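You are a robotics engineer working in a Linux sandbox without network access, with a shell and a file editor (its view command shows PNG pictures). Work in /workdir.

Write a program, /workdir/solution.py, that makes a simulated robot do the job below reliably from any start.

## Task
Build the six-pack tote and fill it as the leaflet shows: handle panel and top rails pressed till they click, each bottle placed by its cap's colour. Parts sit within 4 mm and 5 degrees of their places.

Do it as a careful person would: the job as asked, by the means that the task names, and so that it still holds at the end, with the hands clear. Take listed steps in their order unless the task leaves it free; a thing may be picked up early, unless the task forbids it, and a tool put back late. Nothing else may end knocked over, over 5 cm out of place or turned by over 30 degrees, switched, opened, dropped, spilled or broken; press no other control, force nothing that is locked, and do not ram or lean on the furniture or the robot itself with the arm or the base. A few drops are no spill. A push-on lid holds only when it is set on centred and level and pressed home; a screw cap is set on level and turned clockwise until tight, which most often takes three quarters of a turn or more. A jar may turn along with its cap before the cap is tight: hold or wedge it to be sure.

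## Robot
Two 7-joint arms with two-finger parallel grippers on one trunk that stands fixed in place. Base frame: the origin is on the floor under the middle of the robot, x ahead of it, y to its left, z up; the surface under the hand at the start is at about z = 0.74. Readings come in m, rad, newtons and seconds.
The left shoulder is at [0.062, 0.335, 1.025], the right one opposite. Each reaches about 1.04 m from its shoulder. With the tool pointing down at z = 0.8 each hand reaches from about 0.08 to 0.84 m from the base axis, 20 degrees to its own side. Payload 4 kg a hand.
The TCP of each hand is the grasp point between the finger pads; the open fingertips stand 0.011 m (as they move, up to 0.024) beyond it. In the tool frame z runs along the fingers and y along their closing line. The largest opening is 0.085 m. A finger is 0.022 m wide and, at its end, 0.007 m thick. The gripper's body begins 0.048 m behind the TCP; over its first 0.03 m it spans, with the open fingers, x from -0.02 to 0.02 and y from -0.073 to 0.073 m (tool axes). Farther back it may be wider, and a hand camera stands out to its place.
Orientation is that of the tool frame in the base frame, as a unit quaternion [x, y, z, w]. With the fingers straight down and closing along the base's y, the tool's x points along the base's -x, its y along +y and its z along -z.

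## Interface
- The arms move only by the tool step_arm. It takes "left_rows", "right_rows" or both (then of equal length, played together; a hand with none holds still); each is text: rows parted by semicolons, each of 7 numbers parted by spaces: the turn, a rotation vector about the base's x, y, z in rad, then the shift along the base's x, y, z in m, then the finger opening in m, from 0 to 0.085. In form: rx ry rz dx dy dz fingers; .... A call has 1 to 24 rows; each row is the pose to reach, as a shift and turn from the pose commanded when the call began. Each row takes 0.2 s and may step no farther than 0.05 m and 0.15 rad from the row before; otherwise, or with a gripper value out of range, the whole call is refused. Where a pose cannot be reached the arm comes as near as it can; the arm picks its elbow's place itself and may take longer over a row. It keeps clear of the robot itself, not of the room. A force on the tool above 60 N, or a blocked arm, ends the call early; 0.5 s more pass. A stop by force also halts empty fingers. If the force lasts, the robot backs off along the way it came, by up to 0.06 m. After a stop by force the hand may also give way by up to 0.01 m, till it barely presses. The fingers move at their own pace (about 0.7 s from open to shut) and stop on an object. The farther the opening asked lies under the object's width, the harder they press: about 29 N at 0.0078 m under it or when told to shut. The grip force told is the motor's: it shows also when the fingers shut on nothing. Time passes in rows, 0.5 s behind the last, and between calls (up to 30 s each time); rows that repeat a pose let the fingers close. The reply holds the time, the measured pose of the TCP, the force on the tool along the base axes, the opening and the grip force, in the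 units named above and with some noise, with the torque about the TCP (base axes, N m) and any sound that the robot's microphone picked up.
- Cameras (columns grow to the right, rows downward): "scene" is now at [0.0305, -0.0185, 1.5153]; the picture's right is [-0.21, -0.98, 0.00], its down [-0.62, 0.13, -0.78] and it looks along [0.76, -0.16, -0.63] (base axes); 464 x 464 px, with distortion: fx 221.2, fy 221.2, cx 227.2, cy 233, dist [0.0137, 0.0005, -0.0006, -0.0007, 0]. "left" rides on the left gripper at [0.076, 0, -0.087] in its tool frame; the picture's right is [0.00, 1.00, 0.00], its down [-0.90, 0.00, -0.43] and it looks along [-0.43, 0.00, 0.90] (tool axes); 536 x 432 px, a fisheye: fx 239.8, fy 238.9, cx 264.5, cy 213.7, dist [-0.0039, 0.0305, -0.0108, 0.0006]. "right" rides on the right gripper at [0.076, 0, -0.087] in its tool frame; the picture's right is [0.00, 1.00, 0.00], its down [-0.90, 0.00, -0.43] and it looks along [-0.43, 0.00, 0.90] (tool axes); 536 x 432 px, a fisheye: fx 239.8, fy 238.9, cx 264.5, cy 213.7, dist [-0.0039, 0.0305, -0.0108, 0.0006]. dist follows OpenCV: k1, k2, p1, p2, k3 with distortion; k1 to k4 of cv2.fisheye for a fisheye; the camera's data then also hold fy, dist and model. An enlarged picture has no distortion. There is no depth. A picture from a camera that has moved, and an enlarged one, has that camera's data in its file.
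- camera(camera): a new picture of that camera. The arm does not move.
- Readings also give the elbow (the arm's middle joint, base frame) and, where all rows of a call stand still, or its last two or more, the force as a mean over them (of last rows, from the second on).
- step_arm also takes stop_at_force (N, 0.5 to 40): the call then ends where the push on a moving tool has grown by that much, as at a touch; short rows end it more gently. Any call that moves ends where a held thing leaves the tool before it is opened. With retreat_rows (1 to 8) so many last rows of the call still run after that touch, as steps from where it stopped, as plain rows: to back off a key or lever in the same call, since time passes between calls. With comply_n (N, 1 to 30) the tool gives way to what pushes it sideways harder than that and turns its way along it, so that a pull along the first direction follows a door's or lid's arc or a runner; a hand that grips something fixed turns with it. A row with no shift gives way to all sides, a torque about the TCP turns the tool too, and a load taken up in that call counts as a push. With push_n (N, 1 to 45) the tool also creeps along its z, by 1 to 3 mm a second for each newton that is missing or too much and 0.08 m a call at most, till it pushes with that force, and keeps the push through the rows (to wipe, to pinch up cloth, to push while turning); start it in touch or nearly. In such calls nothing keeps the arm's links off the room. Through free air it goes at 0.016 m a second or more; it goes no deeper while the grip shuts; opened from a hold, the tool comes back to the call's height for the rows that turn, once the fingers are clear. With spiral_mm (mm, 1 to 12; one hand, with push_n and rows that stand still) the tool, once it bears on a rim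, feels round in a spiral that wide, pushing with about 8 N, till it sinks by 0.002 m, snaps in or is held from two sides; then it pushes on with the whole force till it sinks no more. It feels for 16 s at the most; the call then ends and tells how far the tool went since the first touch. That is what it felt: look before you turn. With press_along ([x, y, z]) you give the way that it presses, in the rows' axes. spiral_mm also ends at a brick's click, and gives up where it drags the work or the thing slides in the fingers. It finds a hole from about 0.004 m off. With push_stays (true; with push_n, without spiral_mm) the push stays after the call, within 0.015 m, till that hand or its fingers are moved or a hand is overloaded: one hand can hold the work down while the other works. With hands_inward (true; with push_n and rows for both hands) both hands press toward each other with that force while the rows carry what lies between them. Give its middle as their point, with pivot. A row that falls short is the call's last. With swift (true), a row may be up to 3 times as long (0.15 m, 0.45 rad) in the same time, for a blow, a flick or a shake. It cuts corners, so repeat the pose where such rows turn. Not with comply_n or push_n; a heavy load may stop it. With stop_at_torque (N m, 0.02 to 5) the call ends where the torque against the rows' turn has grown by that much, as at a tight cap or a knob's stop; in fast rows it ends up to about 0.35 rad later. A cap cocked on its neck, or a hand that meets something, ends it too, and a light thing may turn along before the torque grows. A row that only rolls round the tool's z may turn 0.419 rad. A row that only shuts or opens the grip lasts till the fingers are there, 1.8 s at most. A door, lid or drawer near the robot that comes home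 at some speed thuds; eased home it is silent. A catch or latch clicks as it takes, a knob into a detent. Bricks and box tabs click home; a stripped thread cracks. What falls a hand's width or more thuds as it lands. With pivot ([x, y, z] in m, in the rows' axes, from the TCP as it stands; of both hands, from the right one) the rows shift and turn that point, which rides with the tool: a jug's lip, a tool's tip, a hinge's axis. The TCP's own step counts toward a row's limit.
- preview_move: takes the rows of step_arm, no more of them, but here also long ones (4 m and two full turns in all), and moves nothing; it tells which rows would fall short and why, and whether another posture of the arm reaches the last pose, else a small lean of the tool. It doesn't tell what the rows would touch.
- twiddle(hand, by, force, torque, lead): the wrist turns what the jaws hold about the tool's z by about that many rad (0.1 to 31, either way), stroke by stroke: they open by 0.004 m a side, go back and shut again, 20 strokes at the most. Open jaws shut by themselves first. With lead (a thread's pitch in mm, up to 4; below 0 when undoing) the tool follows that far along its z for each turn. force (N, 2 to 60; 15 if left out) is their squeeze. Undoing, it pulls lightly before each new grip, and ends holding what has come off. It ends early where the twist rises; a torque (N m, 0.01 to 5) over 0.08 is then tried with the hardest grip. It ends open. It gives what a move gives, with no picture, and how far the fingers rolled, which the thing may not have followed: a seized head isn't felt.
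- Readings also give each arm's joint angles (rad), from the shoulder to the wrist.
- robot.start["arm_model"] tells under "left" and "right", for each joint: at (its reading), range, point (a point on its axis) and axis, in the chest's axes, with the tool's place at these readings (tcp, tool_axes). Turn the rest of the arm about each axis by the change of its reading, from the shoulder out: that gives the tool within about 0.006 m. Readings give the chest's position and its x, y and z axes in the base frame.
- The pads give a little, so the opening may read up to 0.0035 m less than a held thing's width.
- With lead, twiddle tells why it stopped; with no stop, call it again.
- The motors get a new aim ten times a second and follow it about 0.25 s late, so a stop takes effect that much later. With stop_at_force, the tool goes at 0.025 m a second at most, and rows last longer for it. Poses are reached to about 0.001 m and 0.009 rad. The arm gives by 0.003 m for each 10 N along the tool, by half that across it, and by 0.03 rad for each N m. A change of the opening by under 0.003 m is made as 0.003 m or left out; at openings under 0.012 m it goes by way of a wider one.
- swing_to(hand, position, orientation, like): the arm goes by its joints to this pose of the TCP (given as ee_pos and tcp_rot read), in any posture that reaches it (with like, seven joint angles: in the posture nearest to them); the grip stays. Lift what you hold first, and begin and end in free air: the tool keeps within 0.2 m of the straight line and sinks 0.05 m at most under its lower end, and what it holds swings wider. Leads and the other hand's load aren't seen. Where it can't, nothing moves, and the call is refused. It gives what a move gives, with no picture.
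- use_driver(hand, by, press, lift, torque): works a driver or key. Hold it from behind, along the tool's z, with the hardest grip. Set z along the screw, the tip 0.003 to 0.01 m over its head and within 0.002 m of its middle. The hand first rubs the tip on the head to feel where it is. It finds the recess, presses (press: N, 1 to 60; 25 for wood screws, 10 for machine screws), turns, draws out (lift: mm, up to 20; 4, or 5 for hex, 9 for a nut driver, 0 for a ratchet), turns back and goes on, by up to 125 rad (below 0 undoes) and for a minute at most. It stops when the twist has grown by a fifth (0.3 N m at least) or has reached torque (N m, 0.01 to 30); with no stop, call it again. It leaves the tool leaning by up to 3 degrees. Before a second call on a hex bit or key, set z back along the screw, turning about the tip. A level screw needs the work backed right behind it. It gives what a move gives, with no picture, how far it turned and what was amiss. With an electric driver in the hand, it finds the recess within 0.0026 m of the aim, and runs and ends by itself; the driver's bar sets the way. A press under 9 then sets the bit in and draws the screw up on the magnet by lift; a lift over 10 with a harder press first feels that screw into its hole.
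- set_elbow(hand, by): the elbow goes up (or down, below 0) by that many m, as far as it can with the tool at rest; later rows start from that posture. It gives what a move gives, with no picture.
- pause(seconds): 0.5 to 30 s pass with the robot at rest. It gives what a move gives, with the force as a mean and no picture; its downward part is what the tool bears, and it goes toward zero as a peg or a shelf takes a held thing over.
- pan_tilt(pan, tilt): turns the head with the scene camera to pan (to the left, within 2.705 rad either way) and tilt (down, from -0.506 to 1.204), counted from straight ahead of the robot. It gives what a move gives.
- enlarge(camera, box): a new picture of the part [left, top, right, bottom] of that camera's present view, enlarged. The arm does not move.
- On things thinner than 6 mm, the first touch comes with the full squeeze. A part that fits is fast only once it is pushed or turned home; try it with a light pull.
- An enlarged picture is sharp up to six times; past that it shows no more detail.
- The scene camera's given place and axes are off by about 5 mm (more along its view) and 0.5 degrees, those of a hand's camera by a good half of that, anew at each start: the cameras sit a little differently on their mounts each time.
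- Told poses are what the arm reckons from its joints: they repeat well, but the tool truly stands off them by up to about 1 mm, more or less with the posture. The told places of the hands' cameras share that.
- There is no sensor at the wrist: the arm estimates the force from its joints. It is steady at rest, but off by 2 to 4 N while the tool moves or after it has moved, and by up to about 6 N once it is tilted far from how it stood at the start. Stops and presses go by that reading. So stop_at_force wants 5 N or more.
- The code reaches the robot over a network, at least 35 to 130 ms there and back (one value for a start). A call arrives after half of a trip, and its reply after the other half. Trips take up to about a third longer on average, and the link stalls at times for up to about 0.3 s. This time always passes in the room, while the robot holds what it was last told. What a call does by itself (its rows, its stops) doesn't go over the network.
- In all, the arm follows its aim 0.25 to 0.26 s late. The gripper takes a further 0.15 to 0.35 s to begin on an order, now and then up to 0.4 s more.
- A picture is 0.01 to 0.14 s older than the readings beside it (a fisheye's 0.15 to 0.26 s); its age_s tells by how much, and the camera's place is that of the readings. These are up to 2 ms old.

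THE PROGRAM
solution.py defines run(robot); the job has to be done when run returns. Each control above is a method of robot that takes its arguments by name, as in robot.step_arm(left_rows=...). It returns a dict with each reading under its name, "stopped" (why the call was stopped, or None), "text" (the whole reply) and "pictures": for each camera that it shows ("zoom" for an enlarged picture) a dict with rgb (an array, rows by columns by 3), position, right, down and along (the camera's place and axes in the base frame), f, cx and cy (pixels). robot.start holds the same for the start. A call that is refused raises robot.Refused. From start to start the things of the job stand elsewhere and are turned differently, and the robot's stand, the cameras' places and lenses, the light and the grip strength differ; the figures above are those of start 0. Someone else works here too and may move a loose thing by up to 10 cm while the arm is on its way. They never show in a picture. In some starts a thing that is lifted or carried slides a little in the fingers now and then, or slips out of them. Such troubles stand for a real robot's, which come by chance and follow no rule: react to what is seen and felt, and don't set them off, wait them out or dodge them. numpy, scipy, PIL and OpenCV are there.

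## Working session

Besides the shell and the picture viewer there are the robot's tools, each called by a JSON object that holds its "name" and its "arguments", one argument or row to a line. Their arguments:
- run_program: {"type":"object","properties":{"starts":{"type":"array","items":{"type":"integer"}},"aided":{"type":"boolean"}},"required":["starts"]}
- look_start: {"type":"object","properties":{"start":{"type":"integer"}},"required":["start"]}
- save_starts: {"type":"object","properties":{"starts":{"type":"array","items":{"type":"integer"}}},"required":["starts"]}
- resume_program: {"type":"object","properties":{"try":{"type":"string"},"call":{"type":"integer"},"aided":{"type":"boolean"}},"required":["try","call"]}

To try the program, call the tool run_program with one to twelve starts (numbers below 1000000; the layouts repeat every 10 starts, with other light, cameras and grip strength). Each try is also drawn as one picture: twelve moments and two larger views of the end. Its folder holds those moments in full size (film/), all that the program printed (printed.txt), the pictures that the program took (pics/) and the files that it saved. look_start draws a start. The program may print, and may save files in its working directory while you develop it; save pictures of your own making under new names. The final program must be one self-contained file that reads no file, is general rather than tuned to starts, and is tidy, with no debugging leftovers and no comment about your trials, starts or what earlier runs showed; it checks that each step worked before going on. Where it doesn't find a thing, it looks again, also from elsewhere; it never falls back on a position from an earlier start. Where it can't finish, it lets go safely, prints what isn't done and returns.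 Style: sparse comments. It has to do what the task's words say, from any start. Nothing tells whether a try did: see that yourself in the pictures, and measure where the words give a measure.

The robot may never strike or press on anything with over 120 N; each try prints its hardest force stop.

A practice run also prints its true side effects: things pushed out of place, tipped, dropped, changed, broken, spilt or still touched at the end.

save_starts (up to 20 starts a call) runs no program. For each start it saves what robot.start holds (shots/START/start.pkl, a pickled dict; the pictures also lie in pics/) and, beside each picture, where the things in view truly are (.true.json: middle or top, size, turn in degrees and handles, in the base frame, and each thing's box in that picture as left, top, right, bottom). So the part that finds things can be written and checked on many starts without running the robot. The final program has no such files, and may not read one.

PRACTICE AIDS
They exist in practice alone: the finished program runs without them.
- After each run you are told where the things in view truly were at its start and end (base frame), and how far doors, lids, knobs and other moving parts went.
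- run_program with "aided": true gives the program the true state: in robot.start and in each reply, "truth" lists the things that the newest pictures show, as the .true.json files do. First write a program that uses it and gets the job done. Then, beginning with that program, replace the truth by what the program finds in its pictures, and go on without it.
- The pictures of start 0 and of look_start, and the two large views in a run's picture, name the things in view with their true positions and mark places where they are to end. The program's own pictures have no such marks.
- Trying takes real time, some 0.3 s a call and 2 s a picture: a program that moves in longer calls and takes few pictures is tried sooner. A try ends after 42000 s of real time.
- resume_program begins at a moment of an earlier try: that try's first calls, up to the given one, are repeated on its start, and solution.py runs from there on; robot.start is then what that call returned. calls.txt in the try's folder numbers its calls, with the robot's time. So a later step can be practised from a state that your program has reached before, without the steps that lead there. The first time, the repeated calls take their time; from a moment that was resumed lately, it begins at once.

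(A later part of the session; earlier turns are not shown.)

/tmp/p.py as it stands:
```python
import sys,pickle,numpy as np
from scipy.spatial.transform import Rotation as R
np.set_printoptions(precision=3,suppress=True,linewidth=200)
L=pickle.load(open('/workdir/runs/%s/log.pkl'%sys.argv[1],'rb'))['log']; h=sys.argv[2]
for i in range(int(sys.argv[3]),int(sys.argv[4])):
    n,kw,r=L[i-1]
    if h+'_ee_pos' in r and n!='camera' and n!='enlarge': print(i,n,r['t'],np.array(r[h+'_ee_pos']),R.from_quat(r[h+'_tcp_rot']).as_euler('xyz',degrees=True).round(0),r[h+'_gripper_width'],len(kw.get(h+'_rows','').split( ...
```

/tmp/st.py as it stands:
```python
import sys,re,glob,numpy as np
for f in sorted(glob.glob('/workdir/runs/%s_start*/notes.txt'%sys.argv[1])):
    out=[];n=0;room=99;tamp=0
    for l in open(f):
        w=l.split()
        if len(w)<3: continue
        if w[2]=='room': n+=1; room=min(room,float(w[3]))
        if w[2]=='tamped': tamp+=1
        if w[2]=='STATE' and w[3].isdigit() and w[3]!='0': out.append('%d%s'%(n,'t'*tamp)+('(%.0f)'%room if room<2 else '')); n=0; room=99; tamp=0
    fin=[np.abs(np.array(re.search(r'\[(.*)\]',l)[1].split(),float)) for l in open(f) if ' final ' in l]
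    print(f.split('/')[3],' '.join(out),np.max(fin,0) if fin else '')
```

{"name": "run_program", "arguments": {
  "starts": [122,124,128,129,130,131]
}}

```text
start 122: the program ran to its end; ended at 1300 s after 812 calls; force stops 0; side effects: none; picture: runs/041_start122/film.png
truly, at the start (base frame, m): tote floor middle [0.709, -0.131, 0.748], turned -96.0 degrees; end panel middle [0.661, 0.135, 0.806], turned -91.0 degrees; cross divider middle [0.659, 0.059, 0.787], turned -1.0 degrees; end panel middle [0.662, 0.173, 0.806], turned -91.0 degrees; cross divider middle [0.66, 0.097, 0.787], turned -1.0 degrees; plain slat middle [0.664, -0.353, 0.762], turned 27.0 degrees; plain slat middle [0.679, -0.384, 0.762], turned 27.0 degrees; name slat middle [0.694, -0.414, 0.762], turned 27.0 degrees; name slat middle [0.71, -0.444, 0.762], turned 27.0 degrees; plain slat middle [0.725, -0.475, 0.762], turned 27.0 degrees; plain slat middle [0.74, -0.505, 0.762], turned 27.0 degrees; yellow-capped bottle middle [0.6, 0.298, 0.853], turned -28.0 degrees; red-capped bottle middle [0.761, 0.382, 0.853], turned -63.0 degrees; blue-capped bottle middle [0.921, 0.286, 0.853], turned -67.0 degrees; yellow-capped bottle middle [0.74, -0.607, 0.853], turned 91.0 degrees; red-capped bottle middle [0.942, -0.589, 0.853], turned 135.0 degrees
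truly, at the end (base frame, m): tote floor middle [0.621, -0.12, 0.748], turned -96.0 degrees; end panel middle [0.631, -0.012, 0.804], turned 84.0 degrees; cross divider middle [0.624, -0.085, 0.785], turned -6.0 degrees; end panel middle [0.61, -0.227, 0.804], turned -96.0 degrees; cross divider middle [0.617, -0.154, 0.785], turned -6.0 degrees; plain slat middle [0.691, -0.127, 0.772], turned 84.0 degrees; plain slat middle [0.55, -0.112, 0.772], turned 84.0 degrees; name slat middle [0.691, -0.127, 0.804], turned 84.0 degrees; name slat middle [0.55, -0.113, 0.804], turned 84.0 degrees; plain slat middle [0.691, -0.127, 0.835], turned -96.0 degrees; plain slat middle [0.55, -0.112, 0.835], turned -96.0 degrees; yellow-capped bottle middle [0.6, 0.298, 0.853], turned -28.0 degrees; red-capped bottle middle [0.761, 0.382, 0.853], turned -63.0 degrees; blue-capped bottle middle [0.921, 0.286, 0.853], turned -67.0 degrees; yellow-capped bottle middle [0.74, -0.607, 0.853], turned 91.0 degrees; red-capped bottle middle [0.942, -0.589, 0.853], turned 135.0 degrees

start 124: the program ran to its end; ended at 1220 s after 559 calls; force stops 0; side effects: tote handle on the floor; picture: runs/041_start124/film.png
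truly, at the start (base frame, m): tote floor middle [0.74, -0.194, 0.748], turned -94.0 degrees; end panel middle [0.619, 0.063, 0.806], turned -92.0 degrees; cross divider middle [0.617, -0.013, 0.787], turned -2.0 degrees; end panel middle [0.62, 0.101, 0.806], turned -92.0 degrees; cross divider middle [0.618, 0.025, 0.787], turned -2.0 degrees; plain slat middle [0.692, -0.356, 0.762], turned 2.0 degrees; plain slat middle [0.693, -0.39, 0.762], turned 2.0 degrees; name slat middle [0.694, -0.424, 0.762], turned 2.0 degrees; name slat middle [0.695, -0.458, 0.762], turned 2.0 degrees; plain slat middle [0.696, -0.492, 0.762], turned 2.0 degrees; plain slat middle [0.697, -0.526, 0.762], turned 2.0 degrees; yellow-capped bottle middle [0.595, 0.276, 0.853], turned -117.0 degrees; red-capped bottle middle [0.689, 0.307, 0.853], turned -100.0 degrees; blue-capped bottle middle [0.804, 0.237, 0.853], turned 63.0 degrees; yellow-capped bottle middle [0.621, -0.591, 0.853], turned -89.0 degrees; red-capped bottle middle [0.904, -0.666, 0.853], turned 40.0 degrees
truly, at the end (base frame, m): tote floor middle [0.615, -0.179, 0.748], turned -94.0 degrees; end panel middle [0.622, -0.071, 0.804], turned 86.0 degrees; cross divider middle [0.617, -0.144, 0.785], turned -4.0 degrees; end panel middle [0.606, -0.287, 0.804], turned -94.0 degrees; cross divider middle [0.612, -0.214, 0.785], turned -4.0 degrees; plain slat middle [0.692, -0.356, 0.762], turned 2.0 degrees; plain slat middle [0.693, -0.39, 0.762], turned 2.0 degrees; name slat middle [0.694, -0.424, 0.762], turned 2.0 degrees; name slat middle [0.695, -0.458, 0.762], turned 2.0 degrees; plain slat middle [0.696, -0.492, 0.762], turned 2.0 degrees; plain slat middle [0.697, -0.526, 0.762], turned 2.0 degrees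; yellow-capped bottle middle [0.595, 0.276, 0.853], turned -117.0 degrees; red-capped bottle middle [0.689, 0.307, 0.853], turned -100.0 degrees; blue-capped bottle middle [0.804, 0.237, 0.853], turned 63.0 degrees; yellow-capped bottle middle [0.621, -0.591, 0.853], turned -89.0 degrees; red-capped bottle middle [0.904, -0.666, 0.853], turned 40.0 degrees
RuntimeError('gave up: the handle panel is not to be seen')

start 128: the program ran to its end; ended at 1070 s after 654 calls; force stops 0; side effects: none; picture: runs/041_start128/film.png
truly, at the start (base frame, m): tote floor middle [0.732, -0.17, 0.748], turned -89.0 degrees; end panel middle [0.675, 0.102, 0.806], turned -102.0 degrees; cross divider middle [0.659, 0.028, 0.787], turned -12.0 degrees; end panel middle [0.683, 0.14, 0.806], turned -102.0 degrees; cross divider middle [0.667, 0.065, 0.787], turned -12.0 degrees; plain slat middle [0.655, -0.351, 0.762], turned -5.0 degrees; plain slat middle [0.652, -0.385, 0.762], turned -5.0 degrees; name slat middle [0.649, -0.419, 0.762], turned -5.0 degrees; name slat middle [0.646, -0.453, 0.762], turned -5.0 degrees; plain slat middle [0.643, -0.487, 0.762], turned -5.0 degrees; plain slat middle [0.64, -0.521, 0.762], turned -5.0 degrees; yellow-capped bottle middle [0.568, 0.401, 0.853], turned -113.0 degrees; red-capped bottle middle [0.629, 0.301, 0.853], turned -9.0 degrees; blue-capped bottle middle [0.844, 0.285, 0.853], turned 76.0 degrees; yellow-capped bottle middle [0.707, -0.618, 0.853], turned -85.0 degrees; red-capped bottle middle [0.851, -0.599, 0.853], turned -65.0 degrees
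truly, at the end (base frame, m): tote floor middle [0.613, -0.15, 0.748], turned -89.0 degrees; end panel middle [0.611, -0.042, 0.804], turned 91.0 degrees; cross divider middle [0.614, -0.185, 0.785], turned 1.0 degrees; end panel middle [0.615, -0.258, 0.804], turned -89.0 degrees; cross divider middle [0.613, -0.115, 0.785], turned 1.0 degrees; plain slat middle [0.541, -0.15, 0.772], turned 91.0 degrees; plain slat middle [0.684, -0.149, 0.772], turned -89.0 degrees; name slat middle [0.649, -0.419, 0.762], turned -5.0 degrees; name slat middle [0.646, -0.453, 0.762], turned -5.0 degrees; plain slat middle [0.643, -0.487, 0.762], turned -5.0 degrees; plain slat middle [0.64, -0.521, 0.762], turned -5.0 degrees; yellow-capped bottle middle [0.568, 0.401, 0.853], turned -113.0 degrees; red-capped bottle middle [0.629, 0.301, 0.853], turned -9.0 degrees; blue-capped bottle middle [0.844, 0.285, 0.853], turned 76.0 degrees; yellow-capped bottle middle [0.707, -0.618, 0.853], turned -85.0 degrees; red-capped bottle middle [0.851, -0.599, 0.853], turned -65.0 degrees

start 129: the program ran to its end; ended at 1350 s after 862 calls; force stops 0; side effects: none; picture: runs/041_start129/film.png
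truly, at the start (base frame, m): tote floor middle [0.696, -0.142, 0.748], turned 89.0 degrees; end panel middle [0.675, 0.141, 0.806], turned -93.0 degrees; cross divider middle [0.671, 0.065, 0.787], turned -3.0 degrees; end panel middle [0.677, 0.179, 0.806], turned -93.0 degrees; cross divider middle [0.673, 0.103, 0.787], turned -3.0 degrees; plain slat middle [0.676, -0.329, 0.762], turned 4.0 degrees; plain slat middle [0.679, -0.362, 0.762], turned 4.0 degrees; name slat middle [0.681, -0.396, 0.762], turned 4.0 degrees; name slat middle [0.684, -0.43, 0.762], turned 4.0 degrees; plain slat middle [0.686, -0.464, 0.762], turned 4.0 degrees; plain slat middle [0.689, -0.498, 0.762], turned 4.0 degrees; yellow-capped bottle middle [0.591, 0.328, 0.853], turned -100.0 degrees; red-capped bottle middle [0.717, 0.331, 0.853], turned -103.0 degrees; blue-capped bottle middle [0.909, 0.335, 0.853], turned -165.0 degrees; yellow-capped bottle middle [0.697, -0.641, 0.853], turned 49.0 degrees; red-capped bottle middle [0.9, -0.706, 0.853], turned 59.0 degrees
truly, at the end (base frame, m): tote floor middle [0.618, -0.141, 0.748], turned 89.0 degrees; end panel middle [0.62, -0.033, 0.804], turned 89.0 degrees; cross divider middle [0.617, -0.176, 0.785], turned -1.0 degrees; end panel middle [0.615, -0.249, 0.804], turned -91.0 degrees; cross divider middle [0.618, -0.106, 0.785], turned -1.0 degrees; plain slat middle [0.688, -0.142, 0.772], turned 89.0 degrees; plain slat middle [0.546, -0.139, 0.772], turned 89.0 degrees; name slat middle [0.688, -0.142, 0.804], turned 89.0 degrees; name slat middle [0.546, -0.139, 0.804], turned 89.0 degrees; plain slat middle [0.688, -0.142, 0.835], turned -91.0 degrees; plain slat middle [0.546, -0.138, 0.835], turned 89.0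 degrees; yellow-capped bottle middle [0.591, 0.328, 0.853], turned -100.0 degrees; red-capped bottle middle [0.717, 0.331, 0.853], turned -103.0 degrees; blue-capped bottle middle [0.909, 0.335, 0.853], turned -165.0 degrees; yellow-capped bottle middle [0.697, -0.641, 0.853], turned 49.0 degrees; red-capped bottle middle [0.9, -0.706, 0.853], turned 59.0 degrees

start 130: the program ran to its end; ended at 1282 s after 772 calls; force stops 0; side effects: none; picture: runs/041_start130/film.png
truly, at the start (base frame, m): tote floor middle [0.705, -0.185, 0.748], turned -93.0 degrees; end panel middle [0.626, 0.095, 0.806], turned -79.0 degrees; cross divider middle [0.641, 0.02, 0.787], turned 11.0 degrees; end panel middle [0.618, 0.132, 0.806], turned -79.0 degrees; cross divider middle [0.633, 0.057, 0.787], turned 11.0 degrees; plain slat middle [0.75, -0.377, 0.762], turned 5.0 degrees; plain slat middle [0.753, -0.411, 0.762], turned 5.0 degrees; name slat middle [0.756, -0.445, 0.762], turned 5.0 degrees; name slat middle [0.759, -0.479, 0.762], turned 5.0 degrees; plain slat middle [0.762, -0.513, 0.762], turned 5.0 degrees; plain slat middle [0.765, -0.547, 0.762], turned 5.0 degrees; yellow-capped bottle middle [0.605, 0.323, 0.853], turned -170.0 degrees; red-capped bottle middle [0.695, 0.334, 0.853], turned -82.0 degrees; blue-capped bottle middle [0.883, 0.147, 0.853], turned 87.0 degrees; yellow-capped bottle middle [0.715, -0.686, 0.853], turned -84.0 degrees; red-capped bottle middle [0.828, -0.679, 0.853], turned 117.0 degrees
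truly, at the end (base frame, m): tote floor middle [0.61, -0.177, 0.748], turned -93.0 degrees; end panel middle [0.615, -0.069, 0.804], turned 87.0 degrees; cross divider middle [0.609, -0.212, 0.785], turned -2.0 degrees; end panel middle [0.605, -0.285, 0.804], turned -93.0 degrees; cross divider middle [0.612, -0.142, 0.785], turned -3.0 degrees; plain slat middle [0.681, -0.18, 0.772], turned 87.0 degrees; plain slat middle [0.539, -0.174, 0.772], turned 87.0 degrees; name slat middle [0.681, -0.181, 0.804], turned -92.0 degrees; name slat middle [0.539, -0.174, 0.804], turned 87.0 degrees; plain slat middle [0.761, -0.51, 0.762], turned 4.0 degrees; plain slat middle [0.764, -0.544, 0.762], turned 4.0 degrees; yellow-capped bottle middle [0.605, 0.323, 0.853], turned -170.0 degrees; red-capped bottle middle [0.695, 0.334, 0.853], turned -82.0 degrees; blue-capped bottle middle [0.883, 0.147, 0.853], turned 87.0 degrees; yellow-capped bottle middle [0.715, -0.686, 0.853], turned -84.0 degrees; red-capped bottle middle [0.828, -0.679, 0.853], turned 117.0 degrees

start 131: the program ran to its end; ended at 1504 s after 831 calls; force stops 0; side effects: none; picture: runs/041_start131/film.png
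truly, at the start (base frame, m): tote floor middle [0.719, -0.164, 0.748], turned -85.0 degrees; end panel middle [0.69, 0.112, 0.806], turned -78.0 degrees; cross divider middle [0.705, 0.038, 0.787], turned 12.0 degrees; end panel middle [0.682, 0.149, 0.806], turned -78.0 degrees; cross divider middle [0.697, 0.075, 0.787], turned 12.0 degrees; plain slat middle [0.622, -0.354, 0.762], turned 20.0 degrees; plain slat middle [0.634, -0.386, 0.762], turned 20.0 degrees; name slat middle [0.646, -0.418, 0.762], turned 20.0 degrees; name slat middle [0.657, -0.45, 0.762], turned 20.0 degrees; plain slat middle [0.669, -0.482, 0.762], turned 20.0 degrees; plain slat middle [0.681, -0.514, 0.762], turned 20.0 degrees; yellow-capped bottle middle [0.569, 0.32, 0.853], turned -101.0 degrees; red-capped bottle middle [0.689, 0.312, 0.853], turned -66.0 degrees; blue-capped bottle middle [0.895, 0.358, 0.853], turned 170.0 degrees; yellow-capped bottle middle [0.664, -0.604, 0.853], turned 84.0 degrees; red-capped bottle middle [0.862, -0.667, 0.853], turned 110.0 degrees
truly, at the end (base frame, m): tote floor middle [0.617, -0.15, 0.748], turned -85.0 degrees; end panel middle [0.607, -0.042, 0.804], turned 95.0 degrees; cross divider middle [0.62, -0.184, 0.785], turned 5.0 degrees; end panel middle [0.626, -0.257, 0.804], turned -85.0 degrees; cross divider middle [0.613, -0.115, 0.785], turned 5.0 degrees; plain slat middle [0.687, -0.143, 0.772], turned 95.0 degrees; plain slat middle [0.546, -0.156, 0.772], turned 95.0 degrees; name slat middle [0.687, -0.144, 0.804], turned 95.0 degrees; name slat middle [0.545, -0.157, 0.804], turned 95.0 degrees; plain slat middle [0.687, -0.143, 0.835], turned -85.0 degrees; plain slat middle [0.681, -0.516, 0.762], turned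 20.0 degrees; yellow-capped bottle middle [0.569, 0.32, 0.853], turned -101.0 degrees; red-capped bottle middle [0.689, 0.312, 0.853], turned -66.0 degrees; blue-capped bottle middle [0.895, 0.358, 0.853], turned 170.0 degrees; yellow-capped bottle middle [0.664, -0.604, 0.853], turned 84.0 degrees; red-capped bottle middle [0.862, -0.667, 0.853], turned 110.0 degrees
```

```bash
cd /workdir; for s in 122 124 128 129 130 131; do echo == $s; grep -E "AGAIN|DROP|LET|MOVED|TROUBLE|DONE|DIRECT|PICK|MEET|DRAG|thud" runs/041_start$s/notes.txt | grep -v "has slipped" | cut -c1-100; done; python3 /tmp/st.py 041
```

```text
== 122
 615  940 LET plain slat [753.7 -323.6 818.2|0.06 -0.49 -103.07]
 633  975 PICK right 1.22 32.00 [779.3 -341.5 777.1|-175.10 -15.62 54.18]
 644 1004 MEET right 0.38 [643.6 91.1 895.0|58.95 -44.30 144.38] [669.7 73.8 904.2|-155.74 24.72 -48
 719 1124 TEXT heard: thud
 720 1126 LET plain slat [603.8 -353.3 908.3|0.06 -0.06 -107.95]
 740 1164 PICK right 0.96 32.00 [589.4 -280.9 767.0|-179.97 -10.01 75.30]
 752 1200 MEET right 0.85 [626.0 108.4 972.3|55.61 -35.90 139.18] [683.7 59.2 952.7|-151.07 27.94 -4
 811 1300 DONE
== 124
  56   92 MOVED leaflet False 0.60 [872.0 -144.0 740.0|0.00 0.00 0.00] [1016.0 -60.2 740.0|0.04 -0.0
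 345  544 LET handle panel [618.7 66.9 788.7|-0.04 0.09 -44.23]
 351  552 TEXT heard: thud, thud
 389  663 AGAIN the handle panel is not to be seen
 423  772 AGAIN the handle panel is not to be seen
 457  880 AGAIN the handle panel is not to be seen
 491  993 AGAIN the handle panel is not to be seen
 525 1106 AGAIN the handle panel is not to be seen
 559 1220 AGAIN the handle panel is not to be seen
== 128
 416  649 LET plain slat [747.7 -267.0 842.1|0.10 0.18 90.96]
 434  684 PICK right -0.01 32.00 [749.9 -313.6 796.2|-173.88 -11.15 -78.53]
 444  715 MEET right 2.79 [597.8 113.3 917.4|123.84 -28.55 38.42] [575.2 62.9 902.2|147.64 27.70 -14
 469  755 MEET left 1.57 [592.4 -86.1 1017.9|60.80 -64.60 25.15] [608.7 -76.7 1054.7|107.00 -66.43 -
 553  891 TEXT heard: thud
 554  892 LET plain slat [592.2 -351.8 884.3|-0.23 -0.12 48.29]
 574  930 PICK left 2.11 32.00 [480.1 -347.0 772.0|148.48 -18.46 30.98]
 587  968 MEET left 0.91 [708.5 109.6 887.7|57.33 9.48 -8.30] [612.8 122.6 932.6|149.12 -8.06 1.58] 
 653 1070 DONE
== 129
 643  991 LET plain slat [712.8 -396.3 783.6|0.35 0.07 -139.50]
 663 1025 PICK right 0.49 32.00 [794.5 -381.9 782.5|-179.98 -10.00 31.00]
 674 1059 MEET right 0.80 [620.5 114.2 975.4|29.21 -39.31 156.12] [695.6 67.3 939.2|-126.22 31.99 -3
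 861 1350 DONE
== 130
 498  766 LET name slat [680.8 -180.4 870.9|-0.11 -0.11 -93.30]
 516  800 PICK right 0.54 32.00 [755.3 -107.4 779.2|168.91 -2.13 84.09]
 527  832 AGAIN the fingers did not close on the name slat
 532  839 PICK right 0.46 32.00 [755.6 -111.2 779.6|170.36 -3.44 84.72]
 538  852 AGAIN the name slat was not where it had been
 555  889 PICK right 0.85 32.00 [778.9 -116.2 774.4|171.79 -5.71 62.05]
 567  922 MEET right 1.80 [621.3 100.3 845.1|45.47 -22.01 161.98] [694.3 71.5 842.5|-137.61 14.55 -2
 650 1059 LET name slat [539.2 -475.9 799.8|0.14 -0.06 -92.42]
 673 1096 PICK right 0.16 32.00 [534.5 -555.3 776.8|178.43 0.49 -94.68]
 687 1130 MEET right 1.16 [681.3 54.7 1000.9|32.64 55.63 121.75] [639.8 103.3 952.8|123.04 55.16 121
 698 1157 MEET right 1.16 [674.0 62.9 929.3|32.64 55.63 121.75] [637.6 110.6 878.1|110.02 58.67 112.
 702 1161 MEET right 1.54 [682.0 -24.1 1062.7|96.12 59.15 -173.87] [630.4 -15.8 1004.9|178.77 60.88 
 771 1282 DONE
== 131
 579  899 LET name slat [554.5 -451.3 775.2|0.30 0.32 -124.55]
 620 1023 AGAIN the name slat is not to be seen
 656 1158 PICK right 0.24 32.00 [654.6 -398.4 790.3|178.79 -7.34 45.26]
 668 1205 MEET right 1.03 [603.6 109.4 905.7|-44.16 12.94 -21.22] [693.0 69.6 908.1|-133.87 15.82 -2
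 678 1221 MEET right 1.23 [636.7 -31.8 1001.5|-79.31 -33.47 14.98] [697.2 -4.4 1072.7|-165.39 -33.81
 753 1351 LET plain slat [748.8 -313.9 787.7|-0.19 -0.06 -85.00]
 774 1388 DIRECT right 0.81
 830 1504 DONE
041_start122 1 1 1 1 1 1t 1(2) 1 1 1 1 
041_start124 1 1 1 1 
041_start128 1 1 2 1 1 1 1(1) 
041_start129 1 2 1 2 1 1 1 2 1 1 1 2(0) 
041_start130 1 1 1 1 1 1 1 1 1(0) 
041_start131 1 1 1 1 1 1 1 1 1(1) 1 
```

```bash
cd /workdir; ls; wc -l src/*.py; python3 /tmp/p.py 041_start124 left 343 352; cat runs/041_start124/notes.txt | tail -40
```

```text
dev
pics
runs
shots
solution.py
src
src_v19
src_v24
src_v25
src_v27
src_v28
src_v29
src_v30
start0
   117 src/a_geom.py
   299 src/b_shapes.py
   325 src/c_vision.py
   110 src/c_x_fallen.py
   190 src/d_arm.py
    62 src/e_eyes.py
   340 src/f_plan.py
   398 src/g_bench.py
  1005 src/h_job.py
  2846 total
343 step_arm 538.3 [0.62  0.14  0.983] [-180.  -50.   -2.] 0.0081 5
344 step_arm 542.5 [0.619 0.067 0.984] [-180.  -50.  -44.] 0.0164 9
345 step_arm 543.9 [0.619 0.067 0.985] [-179.  -50.  -45.] 0.0081 2
346 step_arm 544.9 [0.619 0.067 0.985] [-179.  -50.  -45.] 0.0081 2
349 step_arm 547.2 [0.619 0.067 0.983] [-180.  -50.  -44.] 0.0204 2
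350 step_arm 549.0 [0.619 0.067 1.034] [-180.  -50.  -44.] 0.0204 6
351 step_arm 551.6 [0.624 0.418 1.076] [180. -34.  -1.] 0.0204 10
 518 1069 marks [-0. -0. -0. -0. -0.] 8
 518 1069 marks [-0. -0. -0. -0. -0.] 0
 518 1069 match handle panel 0.00 0 [172.8 50.2 846.4|149.21 85.92 162.06]
 525 1106 marks [-724. -744. -748. -783. -825.] 0
 525 1106 marks [-685. -703. -704. -711. -711.] 6
 525 1106 match handle panel 0.02 1622 [619.5 139.7 855.1|0.69 -0.28 -1.26]
 525 1106 STATE e11
 525 1106 AGAIN the handle panel is not to be seen
 525 1106 STATE l12
 527 1106 still divider 0.97 164
 527 1106 still divider 0.99 161
 527 1106 still end panel 0.97 247
 527 1106 still end panel 0.99 378
 537 1138 marks [-0. -0. -0. -0. -0.] 8
 537 1138 marks [-0. -0. -0. -0. -0.] 0
 537 1138 match handle panel 0.00 0 [175.1 47.9 852.4|177.35 -13.09 -168.68]
 552 1184 marks [-0. -0. -0. -0. -0.] 8
 552 1184 marks [-0. -0. -0. -0. -0.] 0
 552 1184 match handle panel 0.00 0 [192.1 50.4 855.0|24.63 82.92 34.34]
 559 1220 marks [-736. -754. -756. -799. -801.] 7
 559 1220 marks [-722. -749. -753. -759. -769.] 0
 559 1220 match handle panel 0.02 1670 [618.5 142.8 856.0|-2.42 0.61 -1.02]
 559 1220 STATE e13
 559 1220 AGAIN the handle panel is not to be seen
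 559 1220 Traceback (most recent call last):
  File "solution.py", line 2879, in run
    try: main(rec)
         ~~~~^^^^^
  File "solution.py", line 2913, in main
    job.persist(job.fit_next); job.done = len(job.steps) - len(job.missing()); save_state(job, job.done)
    ~~~~~~~~~~~^^^^^^^^^^^^^^
  File "solution.py", line 2936, in persist
    return _persist(self, once)
  File "solution.py", line 2801, in persist
    return step()
  File "solution.py", line 2930, in once
    if len(seen) > 5 and len(set(seen[-6:])) == 1: raise RuntimeError('gave up: ' + seen[-1])
                                                   ^^^^^^^^^^^^^^^^^^^^^^^^^^^^^^^^^^^^^^^^^^
RuntimeError: gave up: the handle panel is not to be seen
```

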